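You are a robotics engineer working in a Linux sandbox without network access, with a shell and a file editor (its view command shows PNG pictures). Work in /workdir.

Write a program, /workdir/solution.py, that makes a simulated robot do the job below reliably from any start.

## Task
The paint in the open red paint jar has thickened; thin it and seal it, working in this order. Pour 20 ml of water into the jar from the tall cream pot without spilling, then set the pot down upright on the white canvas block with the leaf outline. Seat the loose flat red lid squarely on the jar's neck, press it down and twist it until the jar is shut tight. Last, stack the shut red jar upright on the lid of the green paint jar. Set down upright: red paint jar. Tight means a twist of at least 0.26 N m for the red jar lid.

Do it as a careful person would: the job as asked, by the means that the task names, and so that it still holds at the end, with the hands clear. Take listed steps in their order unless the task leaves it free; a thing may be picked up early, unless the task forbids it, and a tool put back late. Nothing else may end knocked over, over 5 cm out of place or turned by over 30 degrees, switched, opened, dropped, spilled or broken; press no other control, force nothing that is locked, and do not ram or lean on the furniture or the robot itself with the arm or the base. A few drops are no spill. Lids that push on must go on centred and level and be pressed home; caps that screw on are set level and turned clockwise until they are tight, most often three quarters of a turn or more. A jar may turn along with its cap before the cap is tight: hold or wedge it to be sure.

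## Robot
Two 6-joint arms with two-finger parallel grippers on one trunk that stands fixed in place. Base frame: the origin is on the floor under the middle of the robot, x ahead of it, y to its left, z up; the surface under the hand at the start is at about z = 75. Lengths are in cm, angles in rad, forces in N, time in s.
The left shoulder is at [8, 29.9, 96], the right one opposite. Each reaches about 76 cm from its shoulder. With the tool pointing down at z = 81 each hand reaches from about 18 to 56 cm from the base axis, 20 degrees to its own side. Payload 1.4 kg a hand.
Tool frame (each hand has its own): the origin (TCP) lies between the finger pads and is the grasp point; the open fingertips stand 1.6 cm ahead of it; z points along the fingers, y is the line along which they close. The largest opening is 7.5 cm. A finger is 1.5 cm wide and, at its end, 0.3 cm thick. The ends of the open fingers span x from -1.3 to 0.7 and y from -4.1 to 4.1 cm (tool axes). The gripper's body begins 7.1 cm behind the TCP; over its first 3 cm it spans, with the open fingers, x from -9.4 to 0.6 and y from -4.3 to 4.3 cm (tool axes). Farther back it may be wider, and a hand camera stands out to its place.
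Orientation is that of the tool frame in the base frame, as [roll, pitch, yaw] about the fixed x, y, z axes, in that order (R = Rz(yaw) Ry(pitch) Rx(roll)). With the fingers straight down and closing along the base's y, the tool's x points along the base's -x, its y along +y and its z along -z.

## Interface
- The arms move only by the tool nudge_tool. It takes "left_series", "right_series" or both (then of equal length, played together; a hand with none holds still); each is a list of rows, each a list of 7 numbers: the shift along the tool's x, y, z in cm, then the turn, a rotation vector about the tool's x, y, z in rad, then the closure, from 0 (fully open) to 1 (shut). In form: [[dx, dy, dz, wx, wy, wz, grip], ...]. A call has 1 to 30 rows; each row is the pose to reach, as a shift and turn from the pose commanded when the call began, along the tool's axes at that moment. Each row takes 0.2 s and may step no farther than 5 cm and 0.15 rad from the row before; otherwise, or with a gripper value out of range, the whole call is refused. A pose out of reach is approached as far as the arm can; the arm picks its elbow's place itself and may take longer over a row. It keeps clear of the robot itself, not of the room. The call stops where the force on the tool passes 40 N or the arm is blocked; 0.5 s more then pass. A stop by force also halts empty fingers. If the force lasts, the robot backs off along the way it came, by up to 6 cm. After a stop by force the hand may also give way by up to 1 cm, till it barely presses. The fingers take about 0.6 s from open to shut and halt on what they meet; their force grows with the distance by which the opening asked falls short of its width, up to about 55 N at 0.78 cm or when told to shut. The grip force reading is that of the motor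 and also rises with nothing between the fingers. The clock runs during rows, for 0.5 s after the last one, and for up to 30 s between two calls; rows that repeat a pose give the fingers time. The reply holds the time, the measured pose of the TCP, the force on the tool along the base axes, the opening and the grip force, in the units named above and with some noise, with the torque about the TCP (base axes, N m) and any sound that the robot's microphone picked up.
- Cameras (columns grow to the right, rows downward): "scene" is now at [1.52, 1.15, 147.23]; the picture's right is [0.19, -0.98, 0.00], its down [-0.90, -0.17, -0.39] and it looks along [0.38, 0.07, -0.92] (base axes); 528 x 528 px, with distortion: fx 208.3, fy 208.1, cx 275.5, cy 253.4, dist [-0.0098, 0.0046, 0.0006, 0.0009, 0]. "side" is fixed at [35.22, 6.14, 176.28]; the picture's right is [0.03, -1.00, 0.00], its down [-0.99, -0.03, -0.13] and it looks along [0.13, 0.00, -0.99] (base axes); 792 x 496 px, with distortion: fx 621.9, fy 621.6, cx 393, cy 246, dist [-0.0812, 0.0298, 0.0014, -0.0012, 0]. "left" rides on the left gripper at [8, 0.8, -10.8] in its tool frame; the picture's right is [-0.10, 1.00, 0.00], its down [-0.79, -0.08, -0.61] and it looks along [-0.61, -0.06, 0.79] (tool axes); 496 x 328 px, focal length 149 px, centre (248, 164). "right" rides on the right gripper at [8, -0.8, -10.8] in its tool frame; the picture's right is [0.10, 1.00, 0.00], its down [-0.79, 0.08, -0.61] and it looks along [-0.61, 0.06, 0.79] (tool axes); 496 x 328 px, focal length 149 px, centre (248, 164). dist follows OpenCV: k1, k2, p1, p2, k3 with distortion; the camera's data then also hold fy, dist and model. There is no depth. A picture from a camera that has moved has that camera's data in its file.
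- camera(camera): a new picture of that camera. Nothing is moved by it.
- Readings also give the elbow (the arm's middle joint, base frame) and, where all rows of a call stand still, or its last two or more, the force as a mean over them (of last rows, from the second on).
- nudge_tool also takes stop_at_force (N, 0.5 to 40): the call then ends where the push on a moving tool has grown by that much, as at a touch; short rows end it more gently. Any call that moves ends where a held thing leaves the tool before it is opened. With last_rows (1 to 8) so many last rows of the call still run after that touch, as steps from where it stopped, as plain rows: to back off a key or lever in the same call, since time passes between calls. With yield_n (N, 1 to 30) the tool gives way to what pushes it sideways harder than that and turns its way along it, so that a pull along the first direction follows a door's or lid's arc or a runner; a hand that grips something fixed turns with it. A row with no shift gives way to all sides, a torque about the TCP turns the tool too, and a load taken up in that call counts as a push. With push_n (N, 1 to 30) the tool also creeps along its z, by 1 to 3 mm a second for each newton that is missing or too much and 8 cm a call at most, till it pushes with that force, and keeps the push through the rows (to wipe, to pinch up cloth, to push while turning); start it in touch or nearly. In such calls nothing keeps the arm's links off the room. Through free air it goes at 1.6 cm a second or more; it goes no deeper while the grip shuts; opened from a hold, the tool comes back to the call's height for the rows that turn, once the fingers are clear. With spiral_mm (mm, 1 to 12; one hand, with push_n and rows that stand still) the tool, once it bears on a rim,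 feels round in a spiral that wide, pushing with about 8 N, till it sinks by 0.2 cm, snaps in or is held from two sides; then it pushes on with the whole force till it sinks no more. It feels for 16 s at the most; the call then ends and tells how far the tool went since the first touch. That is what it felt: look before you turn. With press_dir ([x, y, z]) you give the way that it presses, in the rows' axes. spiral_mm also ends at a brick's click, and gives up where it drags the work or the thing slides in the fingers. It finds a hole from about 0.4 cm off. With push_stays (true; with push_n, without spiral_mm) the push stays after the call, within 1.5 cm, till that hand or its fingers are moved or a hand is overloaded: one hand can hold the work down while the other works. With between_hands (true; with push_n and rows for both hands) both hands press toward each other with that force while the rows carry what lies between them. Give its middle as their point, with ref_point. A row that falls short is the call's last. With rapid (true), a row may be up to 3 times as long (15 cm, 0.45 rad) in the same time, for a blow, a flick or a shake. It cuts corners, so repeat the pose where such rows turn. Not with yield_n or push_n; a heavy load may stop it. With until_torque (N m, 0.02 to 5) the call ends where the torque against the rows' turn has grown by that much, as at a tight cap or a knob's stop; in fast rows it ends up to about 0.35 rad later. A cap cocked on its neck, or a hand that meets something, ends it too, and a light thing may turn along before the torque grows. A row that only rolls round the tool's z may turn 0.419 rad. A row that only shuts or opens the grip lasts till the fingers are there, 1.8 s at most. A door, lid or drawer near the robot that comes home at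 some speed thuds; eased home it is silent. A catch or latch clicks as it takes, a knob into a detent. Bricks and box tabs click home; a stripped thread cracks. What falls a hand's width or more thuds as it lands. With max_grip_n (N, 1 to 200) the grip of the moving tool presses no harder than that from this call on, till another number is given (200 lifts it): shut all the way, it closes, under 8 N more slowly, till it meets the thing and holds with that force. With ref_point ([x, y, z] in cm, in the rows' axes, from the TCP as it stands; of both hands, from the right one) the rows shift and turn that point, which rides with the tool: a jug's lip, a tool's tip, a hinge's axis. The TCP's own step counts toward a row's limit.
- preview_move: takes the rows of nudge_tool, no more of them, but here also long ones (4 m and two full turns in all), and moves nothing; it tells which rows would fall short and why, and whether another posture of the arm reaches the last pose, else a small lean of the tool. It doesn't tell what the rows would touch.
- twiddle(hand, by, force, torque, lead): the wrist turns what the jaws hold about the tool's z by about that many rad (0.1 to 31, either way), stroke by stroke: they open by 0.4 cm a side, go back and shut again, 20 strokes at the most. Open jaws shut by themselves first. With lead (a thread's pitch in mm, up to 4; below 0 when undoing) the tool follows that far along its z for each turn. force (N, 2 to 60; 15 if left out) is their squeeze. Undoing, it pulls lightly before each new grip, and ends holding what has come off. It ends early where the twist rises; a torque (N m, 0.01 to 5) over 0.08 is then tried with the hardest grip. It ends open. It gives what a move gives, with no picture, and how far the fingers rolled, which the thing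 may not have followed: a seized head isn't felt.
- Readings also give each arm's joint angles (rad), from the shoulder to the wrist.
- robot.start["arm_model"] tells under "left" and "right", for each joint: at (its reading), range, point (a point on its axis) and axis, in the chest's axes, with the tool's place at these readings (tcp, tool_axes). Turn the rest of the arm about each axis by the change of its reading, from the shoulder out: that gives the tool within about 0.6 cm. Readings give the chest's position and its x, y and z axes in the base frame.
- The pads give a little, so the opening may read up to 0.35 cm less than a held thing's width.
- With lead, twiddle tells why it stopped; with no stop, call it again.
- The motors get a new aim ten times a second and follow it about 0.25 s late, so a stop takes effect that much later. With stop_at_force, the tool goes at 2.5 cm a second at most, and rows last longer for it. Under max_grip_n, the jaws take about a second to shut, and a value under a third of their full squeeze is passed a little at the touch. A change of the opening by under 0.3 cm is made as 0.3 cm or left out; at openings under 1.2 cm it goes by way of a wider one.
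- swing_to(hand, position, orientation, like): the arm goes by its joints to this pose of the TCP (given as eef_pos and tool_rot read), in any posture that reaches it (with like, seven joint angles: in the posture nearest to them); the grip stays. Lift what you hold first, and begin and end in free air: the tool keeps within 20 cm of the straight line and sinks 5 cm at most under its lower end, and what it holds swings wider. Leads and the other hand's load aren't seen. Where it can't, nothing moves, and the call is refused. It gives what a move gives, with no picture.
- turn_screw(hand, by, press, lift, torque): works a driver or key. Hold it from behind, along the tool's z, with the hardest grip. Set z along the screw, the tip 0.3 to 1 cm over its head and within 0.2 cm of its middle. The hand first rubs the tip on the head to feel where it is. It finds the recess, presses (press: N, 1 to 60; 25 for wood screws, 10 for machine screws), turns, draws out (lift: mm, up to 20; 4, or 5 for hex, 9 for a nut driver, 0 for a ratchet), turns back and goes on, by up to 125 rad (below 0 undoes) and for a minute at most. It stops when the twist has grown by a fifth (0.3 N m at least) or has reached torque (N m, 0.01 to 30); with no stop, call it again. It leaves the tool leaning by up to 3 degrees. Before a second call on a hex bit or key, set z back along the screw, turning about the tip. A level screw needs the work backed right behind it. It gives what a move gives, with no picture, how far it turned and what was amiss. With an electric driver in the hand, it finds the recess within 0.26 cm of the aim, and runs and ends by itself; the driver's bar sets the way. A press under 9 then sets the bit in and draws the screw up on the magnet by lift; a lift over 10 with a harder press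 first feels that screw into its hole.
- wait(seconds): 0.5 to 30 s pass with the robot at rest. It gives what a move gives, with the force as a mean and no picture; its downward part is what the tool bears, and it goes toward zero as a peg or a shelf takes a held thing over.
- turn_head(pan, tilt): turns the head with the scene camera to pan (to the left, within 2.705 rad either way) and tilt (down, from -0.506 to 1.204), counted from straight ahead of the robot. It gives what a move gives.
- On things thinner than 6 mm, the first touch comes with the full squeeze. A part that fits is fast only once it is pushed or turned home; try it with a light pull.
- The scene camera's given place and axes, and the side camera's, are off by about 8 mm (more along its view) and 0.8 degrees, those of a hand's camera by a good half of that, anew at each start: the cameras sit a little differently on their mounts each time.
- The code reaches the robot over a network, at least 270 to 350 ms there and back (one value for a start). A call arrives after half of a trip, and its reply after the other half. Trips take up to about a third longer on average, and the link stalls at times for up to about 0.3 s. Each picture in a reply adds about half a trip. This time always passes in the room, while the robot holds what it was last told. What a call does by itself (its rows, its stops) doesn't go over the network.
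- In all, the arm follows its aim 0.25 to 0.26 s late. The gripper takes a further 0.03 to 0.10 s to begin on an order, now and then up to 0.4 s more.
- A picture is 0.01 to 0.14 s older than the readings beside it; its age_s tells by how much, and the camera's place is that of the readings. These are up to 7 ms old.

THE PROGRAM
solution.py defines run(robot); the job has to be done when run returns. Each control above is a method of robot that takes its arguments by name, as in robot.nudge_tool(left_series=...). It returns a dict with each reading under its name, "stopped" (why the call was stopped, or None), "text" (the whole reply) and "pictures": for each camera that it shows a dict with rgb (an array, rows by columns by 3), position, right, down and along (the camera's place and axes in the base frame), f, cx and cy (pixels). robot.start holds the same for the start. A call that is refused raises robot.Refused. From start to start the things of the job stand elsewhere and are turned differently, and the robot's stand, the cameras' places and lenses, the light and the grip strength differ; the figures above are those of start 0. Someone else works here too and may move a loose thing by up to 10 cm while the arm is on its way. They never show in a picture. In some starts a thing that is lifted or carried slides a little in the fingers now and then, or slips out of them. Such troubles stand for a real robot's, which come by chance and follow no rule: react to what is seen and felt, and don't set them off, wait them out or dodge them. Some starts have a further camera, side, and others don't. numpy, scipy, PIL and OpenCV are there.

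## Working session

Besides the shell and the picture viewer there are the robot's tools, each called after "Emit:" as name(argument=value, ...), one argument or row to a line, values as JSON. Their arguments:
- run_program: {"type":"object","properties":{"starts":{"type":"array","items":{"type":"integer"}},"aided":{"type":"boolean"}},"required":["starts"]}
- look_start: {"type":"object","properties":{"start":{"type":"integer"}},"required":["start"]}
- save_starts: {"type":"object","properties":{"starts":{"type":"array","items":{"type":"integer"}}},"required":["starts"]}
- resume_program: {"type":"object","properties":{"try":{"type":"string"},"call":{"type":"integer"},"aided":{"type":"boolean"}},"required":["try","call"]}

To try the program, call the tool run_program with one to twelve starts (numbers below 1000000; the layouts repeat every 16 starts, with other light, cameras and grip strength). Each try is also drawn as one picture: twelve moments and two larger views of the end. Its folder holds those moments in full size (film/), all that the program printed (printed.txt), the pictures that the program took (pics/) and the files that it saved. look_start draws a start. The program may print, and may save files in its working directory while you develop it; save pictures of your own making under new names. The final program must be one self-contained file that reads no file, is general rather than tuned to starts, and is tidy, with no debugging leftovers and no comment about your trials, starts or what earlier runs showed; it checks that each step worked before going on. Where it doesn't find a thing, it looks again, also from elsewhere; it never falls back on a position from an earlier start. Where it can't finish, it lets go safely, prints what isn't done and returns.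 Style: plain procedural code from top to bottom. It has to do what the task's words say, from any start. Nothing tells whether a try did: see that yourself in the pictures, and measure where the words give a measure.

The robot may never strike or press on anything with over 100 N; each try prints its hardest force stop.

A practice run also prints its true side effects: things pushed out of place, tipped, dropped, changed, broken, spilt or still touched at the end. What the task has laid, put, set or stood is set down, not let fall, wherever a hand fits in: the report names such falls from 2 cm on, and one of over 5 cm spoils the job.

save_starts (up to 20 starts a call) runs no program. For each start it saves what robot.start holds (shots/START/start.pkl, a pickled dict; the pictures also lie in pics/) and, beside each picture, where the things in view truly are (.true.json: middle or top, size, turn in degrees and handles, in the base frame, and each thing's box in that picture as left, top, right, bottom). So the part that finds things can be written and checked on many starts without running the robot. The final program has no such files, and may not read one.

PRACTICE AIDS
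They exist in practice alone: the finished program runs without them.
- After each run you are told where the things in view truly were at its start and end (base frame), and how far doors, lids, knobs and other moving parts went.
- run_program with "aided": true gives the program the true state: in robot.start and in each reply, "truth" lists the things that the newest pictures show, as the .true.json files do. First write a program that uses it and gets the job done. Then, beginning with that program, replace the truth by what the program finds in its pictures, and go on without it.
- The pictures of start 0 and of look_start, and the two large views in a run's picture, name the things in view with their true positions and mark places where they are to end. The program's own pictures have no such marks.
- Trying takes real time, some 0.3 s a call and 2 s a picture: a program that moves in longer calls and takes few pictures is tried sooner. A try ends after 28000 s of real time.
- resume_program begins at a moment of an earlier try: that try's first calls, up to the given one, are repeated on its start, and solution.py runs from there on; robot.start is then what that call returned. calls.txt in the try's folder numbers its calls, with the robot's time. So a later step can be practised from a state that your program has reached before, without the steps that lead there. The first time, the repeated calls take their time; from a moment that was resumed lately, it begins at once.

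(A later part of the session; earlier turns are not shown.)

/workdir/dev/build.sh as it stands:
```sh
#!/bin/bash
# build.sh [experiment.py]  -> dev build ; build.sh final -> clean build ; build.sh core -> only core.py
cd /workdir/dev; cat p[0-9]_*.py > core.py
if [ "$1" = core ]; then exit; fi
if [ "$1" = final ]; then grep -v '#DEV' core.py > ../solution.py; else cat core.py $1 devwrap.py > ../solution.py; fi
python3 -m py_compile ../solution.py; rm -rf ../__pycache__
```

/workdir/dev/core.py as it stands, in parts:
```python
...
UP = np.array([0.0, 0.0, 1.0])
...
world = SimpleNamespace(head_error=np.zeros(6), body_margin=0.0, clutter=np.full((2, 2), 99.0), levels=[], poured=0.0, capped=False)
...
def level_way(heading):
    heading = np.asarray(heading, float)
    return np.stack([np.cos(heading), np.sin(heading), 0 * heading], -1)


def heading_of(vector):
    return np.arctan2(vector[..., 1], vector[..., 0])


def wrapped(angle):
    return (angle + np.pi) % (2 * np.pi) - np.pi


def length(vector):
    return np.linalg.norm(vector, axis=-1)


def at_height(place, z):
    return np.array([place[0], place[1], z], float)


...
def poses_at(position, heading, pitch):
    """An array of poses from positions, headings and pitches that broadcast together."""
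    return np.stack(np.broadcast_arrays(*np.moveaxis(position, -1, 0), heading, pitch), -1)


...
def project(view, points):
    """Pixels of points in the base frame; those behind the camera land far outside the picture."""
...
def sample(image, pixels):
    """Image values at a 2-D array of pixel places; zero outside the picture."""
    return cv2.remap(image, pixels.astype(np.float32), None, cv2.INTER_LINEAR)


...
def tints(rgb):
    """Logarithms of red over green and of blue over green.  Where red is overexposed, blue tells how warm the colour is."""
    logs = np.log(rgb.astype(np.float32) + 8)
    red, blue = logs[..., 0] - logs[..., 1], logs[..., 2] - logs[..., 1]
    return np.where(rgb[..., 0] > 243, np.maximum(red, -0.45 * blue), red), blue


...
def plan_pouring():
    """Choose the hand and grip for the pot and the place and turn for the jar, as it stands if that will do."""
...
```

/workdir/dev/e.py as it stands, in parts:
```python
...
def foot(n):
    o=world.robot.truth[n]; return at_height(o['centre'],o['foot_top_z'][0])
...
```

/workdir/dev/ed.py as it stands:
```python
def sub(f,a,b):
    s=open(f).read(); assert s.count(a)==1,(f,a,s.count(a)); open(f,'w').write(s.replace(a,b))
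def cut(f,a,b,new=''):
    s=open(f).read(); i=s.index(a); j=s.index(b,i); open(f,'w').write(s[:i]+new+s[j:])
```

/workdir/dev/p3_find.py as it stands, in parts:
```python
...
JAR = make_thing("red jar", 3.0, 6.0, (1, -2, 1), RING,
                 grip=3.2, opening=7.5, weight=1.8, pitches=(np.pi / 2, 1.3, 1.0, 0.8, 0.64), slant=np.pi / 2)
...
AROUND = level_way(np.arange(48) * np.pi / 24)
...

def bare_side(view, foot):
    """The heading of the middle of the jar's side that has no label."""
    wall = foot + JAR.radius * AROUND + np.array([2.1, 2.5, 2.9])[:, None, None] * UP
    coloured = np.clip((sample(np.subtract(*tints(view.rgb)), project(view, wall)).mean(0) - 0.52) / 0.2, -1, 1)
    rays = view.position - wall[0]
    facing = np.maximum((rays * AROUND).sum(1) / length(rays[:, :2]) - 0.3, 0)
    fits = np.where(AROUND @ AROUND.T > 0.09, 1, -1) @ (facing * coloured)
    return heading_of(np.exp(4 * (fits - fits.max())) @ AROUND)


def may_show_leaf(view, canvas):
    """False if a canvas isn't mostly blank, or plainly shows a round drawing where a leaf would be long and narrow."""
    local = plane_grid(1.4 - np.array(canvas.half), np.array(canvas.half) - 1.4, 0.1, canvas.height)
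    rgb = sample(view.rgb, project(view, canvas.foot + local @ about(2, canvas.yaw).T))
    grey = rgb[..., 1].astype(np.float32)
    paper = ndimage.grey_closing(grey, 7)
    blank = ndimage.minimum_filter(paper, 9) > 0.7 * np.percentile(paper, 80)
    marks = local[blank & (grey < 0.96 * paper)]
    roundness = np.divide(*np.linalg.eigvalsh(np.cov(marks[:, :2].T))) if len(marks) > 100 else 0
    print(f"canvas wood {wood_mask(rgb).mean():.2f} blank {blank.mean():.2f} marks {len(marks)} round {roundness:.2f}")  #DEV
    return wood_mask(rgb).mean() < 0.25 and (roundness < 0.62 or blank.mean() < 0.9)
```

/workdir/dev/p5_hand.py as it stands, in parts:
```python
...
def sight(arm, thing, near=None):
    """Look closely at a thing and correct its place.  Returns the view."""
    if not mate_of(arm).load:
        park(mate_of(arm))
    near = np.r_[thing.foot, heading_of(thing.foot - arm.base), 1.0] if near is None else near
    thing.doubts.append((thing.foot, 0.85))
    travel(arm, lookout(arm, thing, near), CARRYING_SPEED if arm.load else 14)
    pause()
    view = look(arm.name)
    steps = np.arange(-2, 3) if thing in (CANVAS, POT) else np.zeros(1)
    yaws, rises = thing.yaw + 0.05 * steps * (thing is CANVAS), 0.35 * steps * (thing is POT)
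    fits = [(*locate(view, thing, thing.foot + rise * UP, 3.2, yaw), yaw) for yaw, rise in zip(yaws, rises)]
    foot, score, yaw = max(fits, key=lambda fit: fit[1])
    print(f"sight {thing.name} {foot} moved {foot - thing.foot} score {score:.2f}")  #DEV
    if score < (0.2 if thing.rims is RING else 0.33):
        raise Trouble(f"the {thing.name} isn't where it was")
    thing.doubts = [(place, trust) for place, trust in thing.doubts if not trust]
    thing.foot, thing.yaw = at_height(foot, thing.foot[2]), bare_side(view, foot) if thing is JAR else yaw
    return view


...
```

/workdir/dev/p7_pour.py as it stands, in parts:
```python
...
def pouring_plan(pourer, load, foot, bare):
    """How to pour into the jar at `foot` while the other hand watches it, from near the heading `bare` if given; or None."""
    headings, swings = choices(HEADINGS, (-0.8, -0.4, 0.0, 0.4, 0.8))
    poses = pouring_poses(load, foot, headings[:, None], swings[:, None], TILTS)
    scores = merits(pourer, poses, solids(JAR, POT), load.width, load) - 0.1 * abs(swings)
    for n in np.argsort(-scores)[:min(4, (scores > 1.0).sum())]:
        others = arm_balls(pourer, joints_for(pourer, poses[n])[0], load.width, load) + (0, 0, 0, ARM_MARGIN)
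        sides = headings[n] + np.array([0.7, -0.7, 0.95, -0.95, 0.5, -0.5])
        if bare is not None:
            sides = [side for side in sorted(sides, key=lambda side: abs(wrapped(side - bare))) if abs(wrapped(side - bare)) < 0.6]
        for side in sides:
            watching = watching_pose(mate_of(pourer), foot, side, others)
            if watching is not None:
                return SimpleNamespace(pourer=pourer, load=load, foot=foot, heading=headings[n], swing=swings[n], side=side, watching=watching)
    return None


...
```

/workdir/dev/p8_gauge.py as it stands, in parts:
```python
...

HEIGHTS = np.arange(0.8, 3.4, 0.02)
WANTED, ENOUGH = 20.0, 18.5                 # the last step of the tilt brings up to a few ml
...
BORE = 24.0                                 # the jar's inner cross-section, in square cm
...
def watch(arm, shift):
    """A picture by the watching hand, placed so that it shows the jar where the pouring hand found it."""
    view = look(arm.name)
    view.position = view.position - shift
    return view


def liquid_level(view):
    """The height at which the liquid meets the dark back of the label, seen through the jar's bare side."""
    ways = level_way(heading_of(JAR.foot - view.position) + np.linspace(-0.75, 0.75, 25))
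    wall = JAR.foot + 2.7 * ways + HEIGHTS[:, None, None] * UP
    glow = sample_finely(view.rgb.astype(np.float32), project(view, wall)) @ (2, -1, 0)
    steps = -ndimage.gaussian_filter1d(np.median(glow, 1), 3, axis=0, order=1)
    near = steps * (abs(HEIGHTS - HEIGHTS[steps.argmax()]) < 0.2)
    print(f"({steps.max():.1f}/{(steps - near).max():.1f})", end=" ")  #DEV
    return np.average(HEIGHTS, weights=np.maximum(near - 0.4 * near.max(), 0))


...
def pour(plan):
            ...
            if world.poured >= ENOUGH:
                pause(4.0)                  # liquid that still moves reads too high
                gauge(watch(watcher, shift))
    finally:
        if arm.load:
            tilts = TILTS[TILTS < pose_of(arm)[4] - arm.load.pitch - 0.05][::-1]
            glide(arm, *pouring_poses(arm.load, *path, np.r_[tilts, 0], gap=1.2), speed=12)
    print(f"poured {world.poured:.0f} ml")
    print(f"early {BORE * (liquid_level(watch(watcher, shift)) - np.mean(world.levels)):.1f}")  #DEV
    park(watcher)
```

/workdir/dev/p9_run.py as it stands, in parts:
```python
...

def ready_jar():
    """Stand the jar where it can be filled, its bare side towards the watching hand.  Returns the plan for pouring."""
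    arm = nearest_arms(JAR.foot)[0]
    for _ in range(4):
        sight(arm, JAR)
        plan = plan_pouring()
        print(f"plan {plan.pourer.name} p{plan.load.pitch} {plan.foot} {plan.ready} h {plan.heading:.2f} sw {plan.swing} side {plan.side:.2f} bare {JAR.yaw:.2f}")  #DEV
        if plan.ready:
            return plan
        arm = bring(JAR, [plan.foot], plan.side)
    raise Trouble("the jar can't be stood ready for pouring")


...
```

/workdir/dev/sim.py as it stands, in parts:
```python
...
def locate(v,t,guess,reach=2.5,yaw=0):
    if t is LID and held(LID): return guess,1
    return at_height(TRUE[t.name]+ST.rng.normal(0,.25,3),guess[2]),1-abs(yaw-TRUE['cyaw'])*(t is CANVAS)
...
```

View /workdir/dev/m.png

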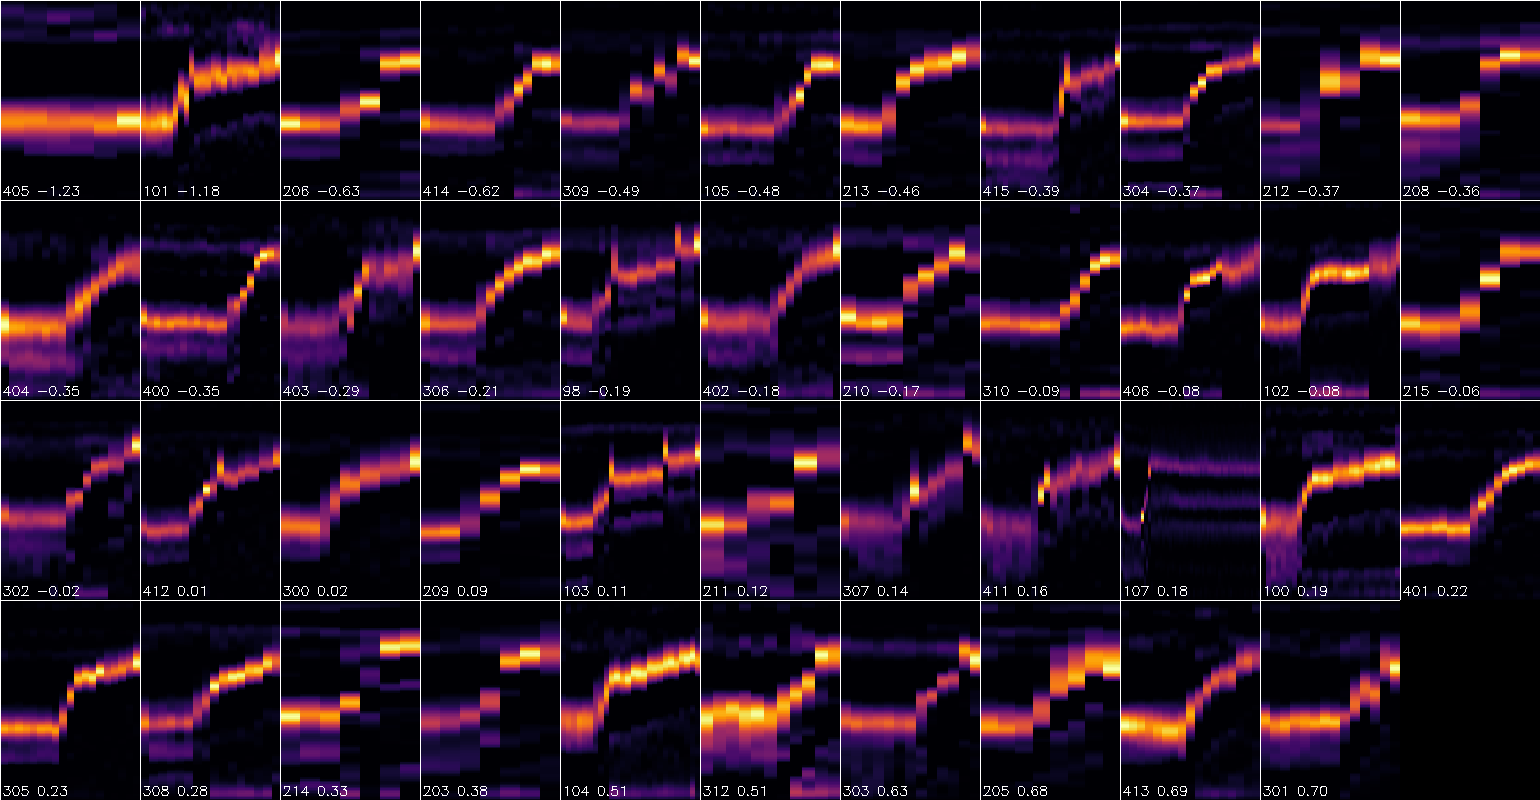

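```bash
cd /workdir/dev && cat ed.py && python3 - <<'E'
from ed import *
sub('p8_gauge.py','HEIGHTS = np.arange(0.8, 3.4, 0.02)','HEIGHTS = np.arange(1.1, 3.4, 0.02)')
sub('p8_gauge.py','''np.linspace(-0.75, 0.75, 25))''','''np.linspace(-0.75, 0.75, 31))''')
sub('p8_gauge.py','''    steps = -ndimage.gaussian_filter1d(np.median(glow, 1), 3, axis=0, order=1)
''','''    darkest = np.argsort(glow[HEIGHTS > 3].mean(0))[:18]
    steps = -ndimage.gaussian_filter1d(np.median(glow[:, darkest], 1), 3, axis=0, order=1)
''')
cut('p3_find.py','def bare_side(view, foot):','def may_show_leaf','''def bare_side_fits(view, foot):
    """How well a picture fits the jar's side that has no label facing each way round."""
    wall = foot + JAR.radius * AROUND + np.array([2.1, 2.5, 2.9])[:, None, None] * UP
    coloured = np.clip((sample(np.subtract(*tints(view.rgb)), project(view, wall)).mean(0) - 0.52) / 0.2, -1, 1)
    rays = view.position - wall[0]
    facing = np.maximum((rays * AROUND).sum(1) / length(rays[:, :2]) - 0.3, 0)
    return np.where(AROUND @ AROUND.T > 0.09, 1, -1) @ (facing * coloured)


''')
sub('p5_hand.py',"at_height(foot, thing.foot[2]), bare_side(view, foot) if thing is JAR else yaw","at_height(foot, thing.foot[2]), yaw")
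sub('p9_run.py','''def ready_jar():''','''def find_bare_side(arm):
    """Look at the jar from two sides for the heading of the middle of its side that has no label."""
    fits, bearing = 0, heading_of(JAR.foot - arm.base)
    for aside in (-0.8, 0.8):
        view = sight(arm, JAR, poses_at(JAR.foot, bearing + aside, 1.0))
        fits = fits + bare_side_fits(view, JAR.foot)
    JAR.yaw = heading_of(np.exp(4 * (fits - fits.max())) @ AROUND)


def ready_jar():''')
sub('p9_run.py','''        sight(arm, JAR)
        plan = plan_pouring()''','''        find_bare_side(arm)
        plan = plan_pouring()''')
E
grep -n "def find_bare_side" -A10 p9_run.py; cat sim.py; cat devwrap.py
```

```text
def sub(f,a,b):
    s=open(f).read(); assert s.count(a)==1,(f,a,s.count(a)); open(f,'w').write(s.replace(a,b))
def cut(f,a,b,new=''):
    s=open(f).read(); i=s.index(a); j=s.index(b,i); open(f,'w').write(s[:i]+new+s[j:])
26:def find_bare_side(arm):
27-    """Look at the jar from two sides for the heading of the middle of its side that has no label."""
28-    fits, bearing = 0, heading_of(JAR.foot - arm.base)
29-    for aside in (-0.8, 0.8):
30-        view = sight(arm, JAR, poses_at(JAR.foot, bearing + aside, 1.0))
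31-        fits = fits + bare_side_fits(view, JAR.foot)
32-    JAR.yaw = heading_of(np.exp(4 * (fits - fits.max())) @ AROUND)
33-
34-
35-def ready_jar():
36-    """Stand the jar where it can be filled, its bare side towards the watching hand.  Returns the plan for pouring."""
# kinematic stand-in for the robot: finds planning dead ends.  sim.py layout[:seed] ...
import sys,time,types,builtins,traceback
import core,fake
from core import *
from scipy import ndimage
np.set_printoptions(precision=1,suppress=True,linewidth=200)
OUT=[]; TRUE={}; ST=types.SimpleNamespace()
def quiet(*a,**k):
    s=' '.join(map(str,a))
    if VERB or not s.startswith(('sight','set down','level','pot shift','tilt','touch','lid in','twisted','meeting','turned','the lid is t','poured','stacked','pot on','wood','plan ','gap')): OUT.append(s)
VERB='-v' in sys.argv
core.print=quiet
core.aims_for=lambda arm,path,slack=False:np.array(path)
def follow(arm,path):
    path=np.array(path); ST.rows+=len(path)
    if len(path)>2:
        g=clearance(arm_balls(arm,path,arm.opening),trunk(),mate_balls(arm)).min()
        if g<ST.worst: ST.worst=g
    arm.joints=arm.aim=path[-1]
    if arm.load:
        t=arm.load.thing; h=pose_of(arm)[3]
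        if t is JAR: TRUE['yaw']+=wrapped(h-ST.h[arm.name])
        TRUE[t.name]=at_height(carried_foot(arm),75)
    ST.h[arm.name]=pose_of(arm)[3]
def set_jaws(arm,o): arm.opening=o; arm.closure=1-o/7.5
def grip(arm,w):
    set_jaws(arm,w-.15); OUT.append(f'  grip {arm.name[0]} {w} p{pose_of(arm)[4]:.2f} at {pose_of(arm)[:2]}') if VERB else 0; ST.grips+=1; return True
def look(c): a=getattr(world,c); return types.SimpleNamespace(joints=a.joints,position=np.zeros(3))
def locate(v,t,guess,reach=2.5,yaw=0):
    if t is LID and held(LID): return guess,1
    return at_height(TRUE[t.name]+ST.rng.normal(0,.25,3),guess[2]),1-abs(yaw-TRUE['cyaw'])*(t is CANVAS)
def survey(things):
    for a in world.arms: park(a)
    for t in things: t.foot=TRUE[t.name]+ST.rng.normal(0,.3,3)*(1,1,0)
def gauge(v): world.poured=20*(pose_of(held(POT))[4]-held(POT).load.pitch>1.4 or world.poured>0)
core.rest_on_rim=lambda arm,plan:-.3
def touch_down(arm,pose): glide(arm,pose); ST.t+=1; return carried_foot(arm)-.7*(ST.t>1)*UP
_twist=twist
def twist(c,f,h):
    glide(c,placing_pose(c.load,f,h-1.4)); ST.tw+=1; return .8*(ST.tw>1)
def wake_up(): pass
for k,f in dict(follow=follow,set_jaws=set_jaws,grip=grip,look=look,locate=locate,survey=survey,gauge=gauge,touch_down=touch_down,twist=twist,wake_up=wake_up,
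    pause=lambda s=0:0,bare_side=lambda v,f:wrapped(TRUE['yaw']+ST.rng.normal(0,.12)),check_still_there=lambda *a:0,may_show_leaf=lambda *a:True,
    jar_shift=lambda v:np.zeros(3),pot_drop=lambda a:0,find_mouth=lambda a:JAR.foot+6*UP).items(): setattr(core,k,f)
def warp(chart,R,c,d,fill):
    P=(chart_points()-c-d)@R+c
    return ndimage.map_coordinates(chart,np.moveaxis((P[...,:2]-CHART_CORNER)/CELL,-1,0),order=1,mode='nearest')
def one(n,seed):
    rng=ST.rng=np.random.default_rng(seed*16+(n if isinstance(n,int) else int(n.split("start")[1]))); OUT.clear(); ST.worst=9; ST.rows=ST.t=ST.tw=ST.grips=0
    set_capped(False); world.poured=0; world.clutter=np.full((2,2),99.); world.body_margin=0
    if isinstance(n,str): fake.real(n); n=int(n.split('start')[1])
    else: fake.layout(n); fake.charts(n); fake.layout(n)
    for t in THINGS: t.doubts=[]
    if seed:
        big=seed>=100
        d=rng.normal(0,1,3)*(1,1,0)*((2.5,4,0) if big else .9); R=about(2,rng.normal(0,.15 if big else .02)); c=np.array([40,0,0.])
        world.table,world.clutter,world.bare=[warp(ch,R,c,d,0) for ch in (world.table,world.clutter,world.bare)]
        for t in THINGS: t.foot=(t.foot-c)@R.T+c+d
        if big:
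            JAR.yaw=rng.uniform(-3,3); CANVAS.yaw=rng.uniform(-3,3)
            for t in (LID,JAR,POT,CANVAS):
                for _ in range(30):
                    f=t.foot+rng.uniform(-6,6,3)*(1,1,0)*(rng.random()<.6); rim=f+outline(t.radius,t.half,t.yaw)[0]+.5*UP
                    if min(gap_to(b,rim).min() for b in solids(t))>2 and map_value(world.table,rim).min()>1.5 and map_value(world.clutter,rim).min()>1.5: t.foot=f; break
    TRUE.update({t.name:t.foot.copy() for t in THINGS},yaw=JAR.yaw,cyaw=CANVAS.yaw); ST.h={a.name:pose_of(a)[3] for a in world.arms}
    start=' '.join(f'{t.name[-3:]}{t.foot[:2]}' for t in THINGS)
    t0=time.time()
    try: core.make_arm=lambda n,s:getattr(world,n); run(types.SimpleNamespace(Refused=ZeroDivisionError,start=0))
    except Exception: OUT.append(traceback.format_exc())
    o=[s for i,s in enumerate(OUT) if s not in OUT[:i] or VERB]
    print(f'{n}:{seed} {time.time()-t0:.0f}s grips {ST.grips} gap {ST.worst:.1f}',('\n' if VERB else ' | ').join(s[:90] if 'Trace' not in s else s for s in o),start if o!=['done'] else '',flush=True)
if __name__=='__main__':
    for a in sys.argv[1:]:
        if a[0]!='-':
            n,_,s=a.partition(':')
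            for k in (range(16) if n=='a' else [n if '_' in n else int(n)]): one(k,int(s or 0))


# ================= dev wrapper: record / replay =================
import pickle as _pk, traceback as _tb, os as _os, time as _tm
class _Rec:
    def __init__(s, robot, replay=None):
        s.r=robot; s.log=[]; s.Refused=robot.Refused; s.start=robot.start; s.old=[]
        if replay:
            D=_pk.load(open(f'/workdir/runs/{replay[0]}/log.pkl','rb')); s.start=D['start']; s.old=D['log'][:replay[1]]
        s.truth={o['name']:o for o in s.start.get('truth',[])}
    def __getattr__(s,name):
        def call(**kw):
            k=len(s.log)
            if k<len(s.old):
                e=s.old[k]
                if e['name']!=name: raise SystemExit(f'replay mismatch at {k+1}: {name} vs {e["name"]}')
                r=e['reply']
            else:
                try: r=getattr(s.r,name)(**kw)
                except s.Refused as x: r=x.args; print('  REFUSED',name,x)
            s.log.append(dict(name=name,kw=kw,reply=r))
            if isinstance(r,tuple): raise s.Refused(*r)
            for o in r.get('truth',[]): s.truth[o['name']]=o
            if k>=len(s.old):
                if r.get('stopped'): print(f'  [{k+1}] STOPPED',r['stopped'])
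                for key in r:
                    if key not in _KNOWN and not any(key.endswith(e) for e in _ENDS): print(f'  [{k+1}]',key,':',r[key])
            return r
        return call
_KNOWN={'stopped','stops so far','text','time_s','chest position','chest axes','head pan, tilt','truth','pictures','taken'}
_ENDS=('_eef_pos','_tool_rot','_ft_force','_ft_torque','_gripper_width','_gripper_force','joint angles','_elbow','mean force',"z of")
_main=globals().get('experiment') or run
def run(robot):
    import builtins
    np.set_printoptions(precision=2,suppress=True,linewidth=200)
    rec=_Rec(robot,globals().get('REPLAY')); t=_tm.process_time()
    _f=open('debug.txt','w')
    def _p(*a,**k):
        if len(rec.log)<len(rec.old): return
        builtins.print(f'#{len(rec.log)}',*a,**k,file=_f,flush=True)
        if not str(a[0]).startswith(('gap','sight','set down','level','pot drop','tilt','touch','lid in','twisted','meeting','turned','stacked','pot on','wood','plan ','ring','(','canvas w','mouth','calib','cpu','early')): builtins.print(f'#{len(rec.log)}',*a,**k)
    globals()['print']=_p
    try: _main(rec)
    finally:
        _pk.dump(dict(start=rec.start,log=rec.log),open('log.pkl','wb')); print('cpu',round(_tm.process_time()-t))
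```

```bash
cd /workdir/dev && python3 - <<'E'
from ed import *
sub('sim.py',"bare_side=lambda v,f:wrapped(TRUE['yaw']+ST.rng.normal(0,.12))","bare_side_fits=lambda v,f:5*AROUND@level_way(TRUE['yaw']+ST.rng.normal(0,.12))")
sub('sim.py',"def locate(v,t,guess,reach=2.5,yaw=0):","def locate(v,t,guess,reach=2.5,yaw=0,screens=()):")
sub('p8_gauge.py','''    print(f"early {BORE * (liquid_level(watch(watcher, shift)) - np.mean(world.levels)):.1f}")  #DEV
''','')
sub('p7_pour.py',"abs(wrapped(side - bare)) < 0.6]","abs(wrapped(side - bare)) < 0.55]")
E
./build.sh core; (time timeout 550 python3 sim.py a > /tmp/sim0.txt) 2>&1 | grep real & (timeout 550 python3 sim.py a:1 > /tmp/sim1.txt); wait; cat /tmp/sim0.txt /tmp/sim1.txt
```

```text
real	0m36.070s
0:0 4s grips 6 gap -0.3 done 
1:0 6s grips 5 gap -0.3 done 
2:0 2s grips 6 gap -0.3 done 
3:0 2s grips 6 gap -0.3 done 
4:0 2s grips 6 gap -0.3 done 
5:0 2s grips 6 gap -0.3 done 
6:0 1s grips 5 gap -0.3 done 
7:0 4s grips 6 gap -0.3 done 
8:0 1s grips 5 gap -0.3 done 
9:0 1s grips 6 gap -0.3 done 
10:0 3s grips 6 gap -0.3 done 
11:0 2s grips 6 gap -0.3 done 
12:0 1s grips 5 gap -0.3 done 
13:0 1s grips 5 gap -0.3 done 
14:0 1s grips 6 gap -0.3 done 
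15:0 2s grips 6 gap -0.3 done 
0:1 3s grips 6 gap -0.3 done 
1:1 2s grips 5 gap -0.3 done 
2:1 2s grips 6 gap -0.3 done 
3:1 2s grips 6 gap -0.3 done 
4:1 2s grips 6 gap -0.3 done 
5:1 4s grips 6 gap -0.3 done 
6:1 1s grips 5 gap -0.3 done 
7:1 1s grips 6 gap -0.3 done 
8:1 1s grips 5 gap -0.3 done 
9:1 5s grips 7 gap -0.4 the right hand has no clear way to [37.5 11.3 86.4] | done lid[34.08 10.29] jar[52.95 22.44] pot[33.52 -2.1 ] jar[54.69  1.34] vas[ 36.5  -28.86]
10:1 2s grips 6 gap -0.3 done 
11:1 2s grips 6 gap -0.3 done 
12:1 1s grips 5 gap -0.3 done 
13:1 1s grips 5 gap -0.3 done 
14:1 1s grips 6 gap -0.3 done 
15:1 1s grips 6 gap -0.3 done 
```

```bash
cd /workdir/dev && ./build.sh x0.py
```

```text
(no output)
```

Emit:
run_program(
  starts=[501,517,503,504,505,506,496,498,499,500,509,511],
  aided=true,
)

```text
start 501: the program ran to its end; ended at 483 s after 219 calls; force stops 0; side effects: none; picture: runs/060_start501/film.png
truly, at the start (base frame, cm): brush pot middle [43.2, -9.7, 80.0], turned 160.0 degrees; red paint jar middle [46.5, 13.8, 78.0], turned -79.0 degrees; leaf canvas block middle [49.4, -25.4, 75.8], turned -2.0 degrees; green paint jar middle [67.8, -3.0, 78.0], turned -45.0 degrees; red jar lid middle [46.8, 5.0, 75.7], turned 180.0 degrees
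truly, at the end (base frame, cm): brush pot middle [42.9, -10.3, 80.0], turned 89.0 degrees; red paint jar middle [37.8, 4.3, 78.0], turned 91.0 degrees; leaf canvas block middle [49.4, -25.4, 75.8], turned -2.0 degrees; green paint jar middle [67.8, -3.0, 78.0], turned -45.0 degrees; sponge middle [58.0, 52.0, 76.6]
#109 the pot has slid by 0.8 cm between the fingers
#117 nothing took the weight of the pot
#123 nothing took the weight of the pot
#126 the right hand can't get a look at the leaf canvas
#134 nothing took the weight of the pot
#142 nothing took the weight of the pot
#145 the right hand can't get a look at the leaf canvas
#155 nothing took the weight of the pot
#161 nothing took the weight of the pot
#164 the right hand can't get a look at the leaf canvas
#174 nothing took the weight of the pot
#181 nothing took the weight of the pot
#184 the right hand can't get a look at the leaf canvas
#192 nothing took the weight of the pot
#198 nothing took the weight of the pot
#201 the right hand can't get a look at the leaf canvas
#215 the left hand can't get a look at the leaf canvas
#219 the left hand can't get a look at the leaf canvas
#219 not done: pouring 20 ml of water into the red jar; standing the pot on the leaf canvas; shutting the red jar tight; stacking the red jar on the green jar

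start 517: the program ran to its end; ended at 1064 s after 544 calls; force stops 0; side effects: none; picture: runs/060_start517/film.png
truly, at the start (base frame, cm): brush pot middle [43.2, -9.7, 80.0], turned 160.0 degrees; red paint jar middle [46.5, 13.8, 78.0], turned -79.0 degrees; leaf canvas block middle [49.4, -25.4, 75.8], turned -2.0 degrees; green paint jar middle [67.8, -3.0, 78.0], turned -45.0 degrees; red jar lid middle [46.8, 5.0, 75.7], turned 180.0 degrees
truly, at the end (base frame, cm): brush pot middle [51.3, -24.9, 81.6], turned 140.0 degrees; red paint jar middle [67.4, -3.1, 84.3], turned -25.0 degrees; leaf canvas block middle [49.4, -25.4, 75.8], turned -2.0 degrees; green paint jar middle [67.8, -3.0, 78.0], turned -45.0 degrees; sponge middle [58.0, 52.0, 76.6]
truly, parts that move: bottle side tripod leg turns from 0 (shut) to 72 (open) degrees: -0 at the start, -0 to -0 on the way, -0 at the end; camera swivel turns from -90 (shut) to 90 (open) degrees: -0 at the start, -0 to -0 on the way, -0 at the end; camera head turns from -30 (shut) to 30 (open) degrees: -0 at the start, -0 to -0 on the way, -0 at the end
#198 no more water comes from the pot
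#199   [199] left hand out of reach, approached as far as the arm can : row 3 (row 3: the arm would meet the robot's body; short by 0.7 cm and 0.0 rad)
#199 the left arm fell short
#354 poured 19 ml
#498 the lid is tight: 0.84 N m read
#544 done

start 503: the program ran to its end; ended at 648 s after 334 calls; force stops 0; side effects: none; picture: runs/060_start503/film.png
truly, at the start (base frame, cm): brush pot middle [47.6, -19.7, 80.0], turned 22.0 degrees; red paint jar middle [43.5, 7.5, 78.0], turned 51.0 degrees; leaf canvas block middle [37.4, -36.8, 75.8], turned -58.0 degrees; green paint jar middle [58.0, -10.7, 78.0], turned -45.0 degrees; red jar lid middle [37.0, -2.7, 75.7], turned 180.0 degrees; green jar lid middle [58.0, -10.7, 80.6], turned -45.0 degrees
truly, at the end (base frame, cm): brush pot middle [37.3, -36.9, 81.6], turned -59.0 degrees; red paint jar middle [57.8, -10.6, 84.3], turned 133.0 degrees; leaf canvas block middle [37.4, -36.8, 75.8], turned -58.0 degrees; green paint jar middle [58.0, -10.7, 78.0], turned -45.0 degrees; sponge middle [58.0, 57.0, 76.6]
truly, parts that move: bottle side tripod leg turns from 0 (shut) to 72 (open) degrees: -0 at the start, -0 to -0 on the way, -0 at the end; camera swivel turns from -90 (shut) to 90 (open) degrees: -0 at the start, -0 to -0 on the way, -0 at the end; camera head turns from -30 (shut) to 30 (open) degrees: -0 at the start, -0 to -0 on the way, -0 at the end; back tripod leg turns from 0 (shut) to 72 (open) degrees: -0 at the start, -0 to -0 on the way, -0 at the end
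#159 poured 21 ml
#298 the lid is tight: 0.88 N m read
#334 done

start 504: the program ran to its end; ended at 608 s after 309 calls; force stops 0; side effects: none; picture: runs/060_start504/film.png
truly, at the start (base frame, cm): brush pot middle [31.6, -4.1, 80.0], turned -95.0 degrees; red paint jar middle [41.2, 10.4, 78.0], turned 176.0 degrees; leaf canvas block middle [41.0, -23.9, 75.8], turned -162.0 degrees; green paint jar middle [54.2, 7.0, 78.0], turned -45.0 degrees; red jar lid middle [33.2, 15.0, 75.7], turned 180.0 degrees; green jar lid middle [54.2, 7.0, 80.6], turned -45.0 degrees; yellow jar lid middle [64.2, 5.8, 80.6], turned -36.0 degrees; yellow paint jar middle [64.2, 5.8, 78.0], turned -36.0 degrees
truly, at the end (base frame, cm): brush pot middle [40.7, -24.1, 81.6], turned -95.0 degrees; red paint jar middle [54.2, 7.0, 84.3], turned 60.0 degrees; leaf canvas block middle [41.0, -23.9, 75.8], turned -162.0 degrees; green paint jar middle [54.2, 7.0, 78.0], turned -45.0 degrees
#134 poured 22 ml
#274 the lid is tight: 0.63 N m read
#309 done

start 505: the program ran to its end; ended at 667 s after 323 calls; force stops 0; side effects: none; picture: runs/060_start505/film.png
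truly, at the start (base frame, cm): brush pot middle [33.3, -2.4, 80.0], turned 160.0 degrees; red paint jar middle [51.6, 23.0, 78.0], turned -49.0 degrees; leaf canvas block middle [37.5, -29.0, 75.8], turned -156.0 degrees; green paint jar middle [54.3, 2.0, 78.0], turned -45.0 degrees; red jar lid middle [33.3, 10.0, 75.7], turned 180.0 degrees; green jar lid middle [54.3, 2.0, 80.6], turned -45.0 degrees; yellow jar lid middle [64.3, 0.8, 80.6], turned -36.0 degrees; yellow paint jar middle [64.3, 0.8, 78.0], turned -36.0 degrees
truly, at the end (base frame, cm): brush pot middle [38.3, -28.4, 81.6], turned 122.0 degrees; red paint jar middle [53.9, 1.4, 84.3], turned 121.0 degrees; leaf canvas block middle [37.5, -29.0, 75.8], turned -156.0 degrees; green paint jar middle [54.3, 2.0, 78.0], turned -45.0 degrees
truly, parts that move: bottle side tripod leg turns from 0 (shut) to 72 (open) degrees: -0 at the start, -0 to -0 on the way, -0 at the end
#172 poured 20 ml
#281 the lid is tight: 0.71 N m read
#323 done

start 506: the program ran to its end; ended at 768 s after 385 calls; force stops 0; side effects: none; picture: runs/060_start506/film.png
truly, at the start (base frame, cm): brush pot middle [40.4, -3.0, 80.0], turned 59.0 degrees; red paint jar middle [43.6, 17.9, 78.0], turned 1.0 degrees; leaf canvas block middle [37.9, -21.8, 75.8], turned -123.0 degrees; green paint jar middle [61.1, 2.0, 78.0], turned -45.0 degrees; red jar lid middle [40.1, 10.0, 75.7], turned 180.0 degrees; framed basket painting middle [60.6, -69.3, 101.9], turned 144.0 degrees; green jar lid middle [61.1, 2.0, 80.6], turned -45.0 degrees
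truly, at the end (base frame, cm): brush pot middle [38.1, -21.7, 81.6], turned 3.0 degrees; red paint jar middle [61.2, 1.9, 84.3], turned -94.0 degrees; leaf canvas block middle [37.9, -21.8, 75.8], turned -123.0 degrees; green paint jar middle [61.1, 2.0, 78.0], turned -45.0 degrees; sponge middle [53.0, 57.0, 76.6]
truly, parts that move: bottle side tripod leg turns from 0 (shut) to 72 (open) degrees: -0 at the start, -0 to -0 on the way, -0 at the end
#161 poured 21 ml
#344 the lid is tight: 0.78 N m read
#385 done

start 496: the program ran to its end; ended at 927 s after 503 calls; force stops 0; side effects: none; picture: runs/060_start496/film.png
truly, at the start (base frame, cm): brush pot middle [50.1, 9.2, 80.0], turned -2.0 degrees; red paint jar middle [53.0, 31.9, 78.0], turned -171.0 degrees; leaf canvas block middle [42.8, -15.1, 75.8], turned 84.0 degrees; green paint jar middle [63.0, 11.8, 78.0], turned -45.0 degrees; red jar lid middle [42.0, 19.8, 75.7], turned -180.0 degrees; juice cup middle [73.6, -16.0, 79.9], turned 180.0 degrees; green jar lid middle [63.0, 11.8, 80.6], turned -45.0 degrees; water bottle middle [83.2, -25.6, 89.4], turned 158.0 degrees
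truly, at the end (base frame, cm): brush pot middle [42.4, -15.3, 81.6], turned -21.0 degrees; red paint jar middle [63.0, 11.8, 84.3], turned 30.0 degrees; leaf canvas block middle [42.8, -15.1, 75.8], turned 84.0 degrees; green paint jar middle [63.0, 11.8, 78.0], turned -45.0 degrees
#119 the pot has slid by 0.5 cm between the fingers
#120   [120] left hand out of reach, approached as far as the arm can : row 4 (row 4: the arm would meet the robot's body; short by 0.8 cm and 0.0 rad)
#120 the left arm fell short
#225 poured 19 ml
#458 the lid is tight: 0.79 N m read
#503 done

start 498: the program ran to its end; ended at 646 s after 307 calls; force stops 0; side effects: none; picture: runs/060_start498/film.png
truly, at the start (base frame, cm): brush pot middle [43.5, -4.1, 80.0], turned 79.0 degrees; red paint jar middle [46.0, 14.7, 78.0], turned -15.0 degrees; leaf canvas block middle [39.4, -16.4, 75.8], turned -179.0 degrees; green paint jar middle [61.8, -3.0, 78.0], turned -45.0 degrees; red jar lid middle [40.8, 5.0, 75.7], turned -180.0 degrees; green jar lid middle [61.8, -3.0, 80.6], turned -45.0 degrees
truly, at the end (base frame, cm): brush pot middle [38.7, -16.7, 81.6], turned 118.0 degrees; red paint jar middle [61.9, -3.2, 84.3], turned -171.0 degrees; leaf canvas block middle [39.4, -16.4, 75.8], turned -179.0 degrees; green paint jar middle [61.8, -3.0, 78.0], turned -45.0 degrees; sponge middle [53.0, 52.0, 76.6]
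#161 poured 19 ml
#269 the lid is tight: 0.74 N m read
#307 done

start 499: the program ran to its end; ended at 664 s after 335 calls; force stops 0; side effects: none; picture: runs/060_start499/film.png
truly, at the start (base frame, cm): brush pot middle [40.4, 2.7, 80.0], turned -126.0 degrees; red paint jar middle [38.9, 24.0, 78.0], turned 12.0 degrees; leaf canvas block middle [40.0, -16.9, 75.8], turned -168.0 degrees; green paint jar middle [59.6, 7.0, 78.0], turned -45.0 degrees; red jar lid middle [38.6, 15.0, 75.7], turned 180.0 degrees; green jar lid middle [59.6, 7.0, 80.6], turned -45.0 degrees; juice cup middle [63.6, -16.0, 79.9], turned 180.0 degrees
truly, at the end (base frame, cm): brush pot middle [40.0, -16.8, 81.6], turned -116.0 degrees; red paint jar middle [59.8, 6.9, 84.3], turned -147.0 degrees; leaf canvas block middle [40.0, -16.9, 75.8], turned -168.0 degrees; green paint jar middle [59.6, 7.0, 78.0], turned -45.0 degrees; sponge middle [53.0, 62.0, 76.6]; framed basket painting middle [60.6, -64.3, 101.9], turned 144.0 degrees
truly, parts that move: bottle side tripod leg turns from 0 (shut) to 72 (open) degrees: -0 at the start, -0 to -0 on the way, -0 at the end; camera swivel turns from -90 (shut) to 90 (open) degrees: -0 at the start, -0 to -0 on the way, -0 at the end; camera head turns from -30 (shut) to 30 (open) degrees: -0 at the start, -0 to -0 on the way, -0 at the end
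#160 poured 22 ml
#302 the lid is tight: 0.91 N m read
#335 done

start 500: the program ran to its end; ended at 736 s after 379 calls; force stops 0; side effects: none; picture: runs/060_start500/film.png
truly, at the start (base frame, cm): brush pot middle [50.0, -11.3, 80.0], turned 180.0 degrees; red paint jar middle [50.8, -2.9, 78.0], turned -106.0 degrees; leaf canvas block middle [52.6, -31.5, 75.8], turned 122.0 degrees; green paint jar middle [63.0, -5.3, 78.0], turned -45.0 degrees; red jar lid middle [42.0, 2.7, 75.7], turned 180.0 degrees; green jar lid middle [63.0, -5.3, 80.6], turned -45.0 degrees
truly, at the end (base frame, cm): brush pot middle [54.7, -31.6, 81.6], turned 163.0 degrees; red paint jar middle [63.2, -5.4, 84.3], turned 76.0 degrees; leaf canvas block middle [52.6, -31.5, 75.8], turned 122.0 degrees; green paint jar middle [63.0, -5.3, 78.0], turned -45.0 degrees
truly, parts that move: bottle side tripod leg turns from 0 (shut) to 72 (open) degrees: -0 at the start, -0 to -0 on the way, -0 at the end; camera swivel turns from -90 (shut) to 90 (open) degrees: -0 at the start, -0 to -0 on the way, -0 at the end; camera head turns from -30 (shut) to 30 (open) degrees: -0 at the start, -0 to -0 on the way, -0 at the end
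#202 poured 20 ml
#340 the lid is tight: 0.67 N m read
#379 done

start 509: the program ran to its end; ended at 629 s after 322 calls; force stops 0; side effects: none; picture: runs/060_start509/film.png
truly, at the start (base frame, cm): brush pot middle [40.4, -11.2, 80.0], turned -41.0 degrees; red paint jar middle [37.1, 8.5, 78.0], turned -173.0 degrees; leaf canvas block middle [34.2, -31.2, 75.8], turned 76.0 degrees; green paint jar middle [58.0, -9.3, 78.0], turned -45.0 degrees; red jar lid middle [37.0, -1.3, 75.7], turned 180.0 degrees; green jar lid middle [58.0, -9.3, 80.6], turned -45.0 degrees
truly, at the end (base frame, cm): brush pot middle [34.6, -31.5, 81.6], turned -61.0 degrees; red paint jar middle [58.4, -9.3, 84.3], turned 13.0 degrees; leaf canvas block middle [34.2, -31.2, 75.8], turned 76.0 degrees; green paint jar middle [58.0, -9.3, 78.0], turned -45.0 degrees; sponge middle [58.0, 57.0, 76.6]
truly, parts that move: bottle side tripod leg turns from 0 (shut) to 72 (open) degrees: -0 at the start, -0 to -0 on the way, -0 at the end
#136 poured 19 ml
#277 the lid is tight: 0.84 N m read
#322 done

start 511: the program ran to its end; ended at 635 s after 323 calls; force stops 0; side effects: none; picture: runs/060_start511/film.png
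truly, at the start (base frame, cm): brush pot middle [40.3, -5.9, 80.0], turned 102.0 degrees; red paint jar middle [48.9, 38.1, 78.0], turned -134.0 degrees; leaf canvas block middle [46.4, -21.8, 75.8], turned 88.0 degrees; green paint jar middle [58.0, 11.4, 78.0], turned -45.0 degrees; red jar lid middle [37.0, 19.4, 75.7], turned -180.0 degrees; juice cup middle [68.6, -16.0, 79.9], turned 180.0 degrees; water bottle middle [78.2, -25.6, 89.4], turned 158.0 degrees; green jar lid middle [58.0, 11.4, 80.6], turned -45.0 degrees; green bottle cap middle [78.2, -25.6, 103.3], turned 158.0 degrees; bottle side tripod leg middle [77.2, -43.8, 76.3], turned to -0.0 degrees (shut 0.0, open 72.0); camera swivel middle [80.1, -47.0, 92.4], turned to -0.0 degrees (shut -90.0, open 90.0); stick camera middle [80.1, -47.1, 83.7], turned 158.0 degrees; camera head middle [80.1, -47.0, 94.7], turned to -0.0 degrees (shut -30.0, open 30.0); framed basket painting middle [65.7, -64.2, 101.9], turned 144.0 degrees
truly, at the end (base frame, cm): brush pot middle [46.2, -21.8, 81.6], turned 62.0 degrees; red paint jar middle [58.1, 11.6, 84.3], turned -81.0 degrees; leaf canvas block middle [46.4, -21.8, 75.8], turned 88.0 degrees; green paint jar middle [58.0, 11.4, 78.0], turned -45.0 degrees
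truly, parts that move: bottle side tripod leg turns from 0 (shut) to 72 (open) degrees: -0 at the start, -0 to -0 on the way, -0 at the end; camera swivel turns from -90 (shut) to 90 (open) degrees: -0 at the start, -0 to -0 on the way, -0 at the end; camera head turns from -30 (shut) to 30 (open) degrees: -0 at the start, -0 to -0 on the way, -0 at the end; ink pad lid turns from 0 (shut) to 175 (open) degrees: 175 at the start, 175 to 175 on the way, 175 at the end
#179 poured 19 ml
#290 the lid is tight: 0.69 N m read
#323 done
```

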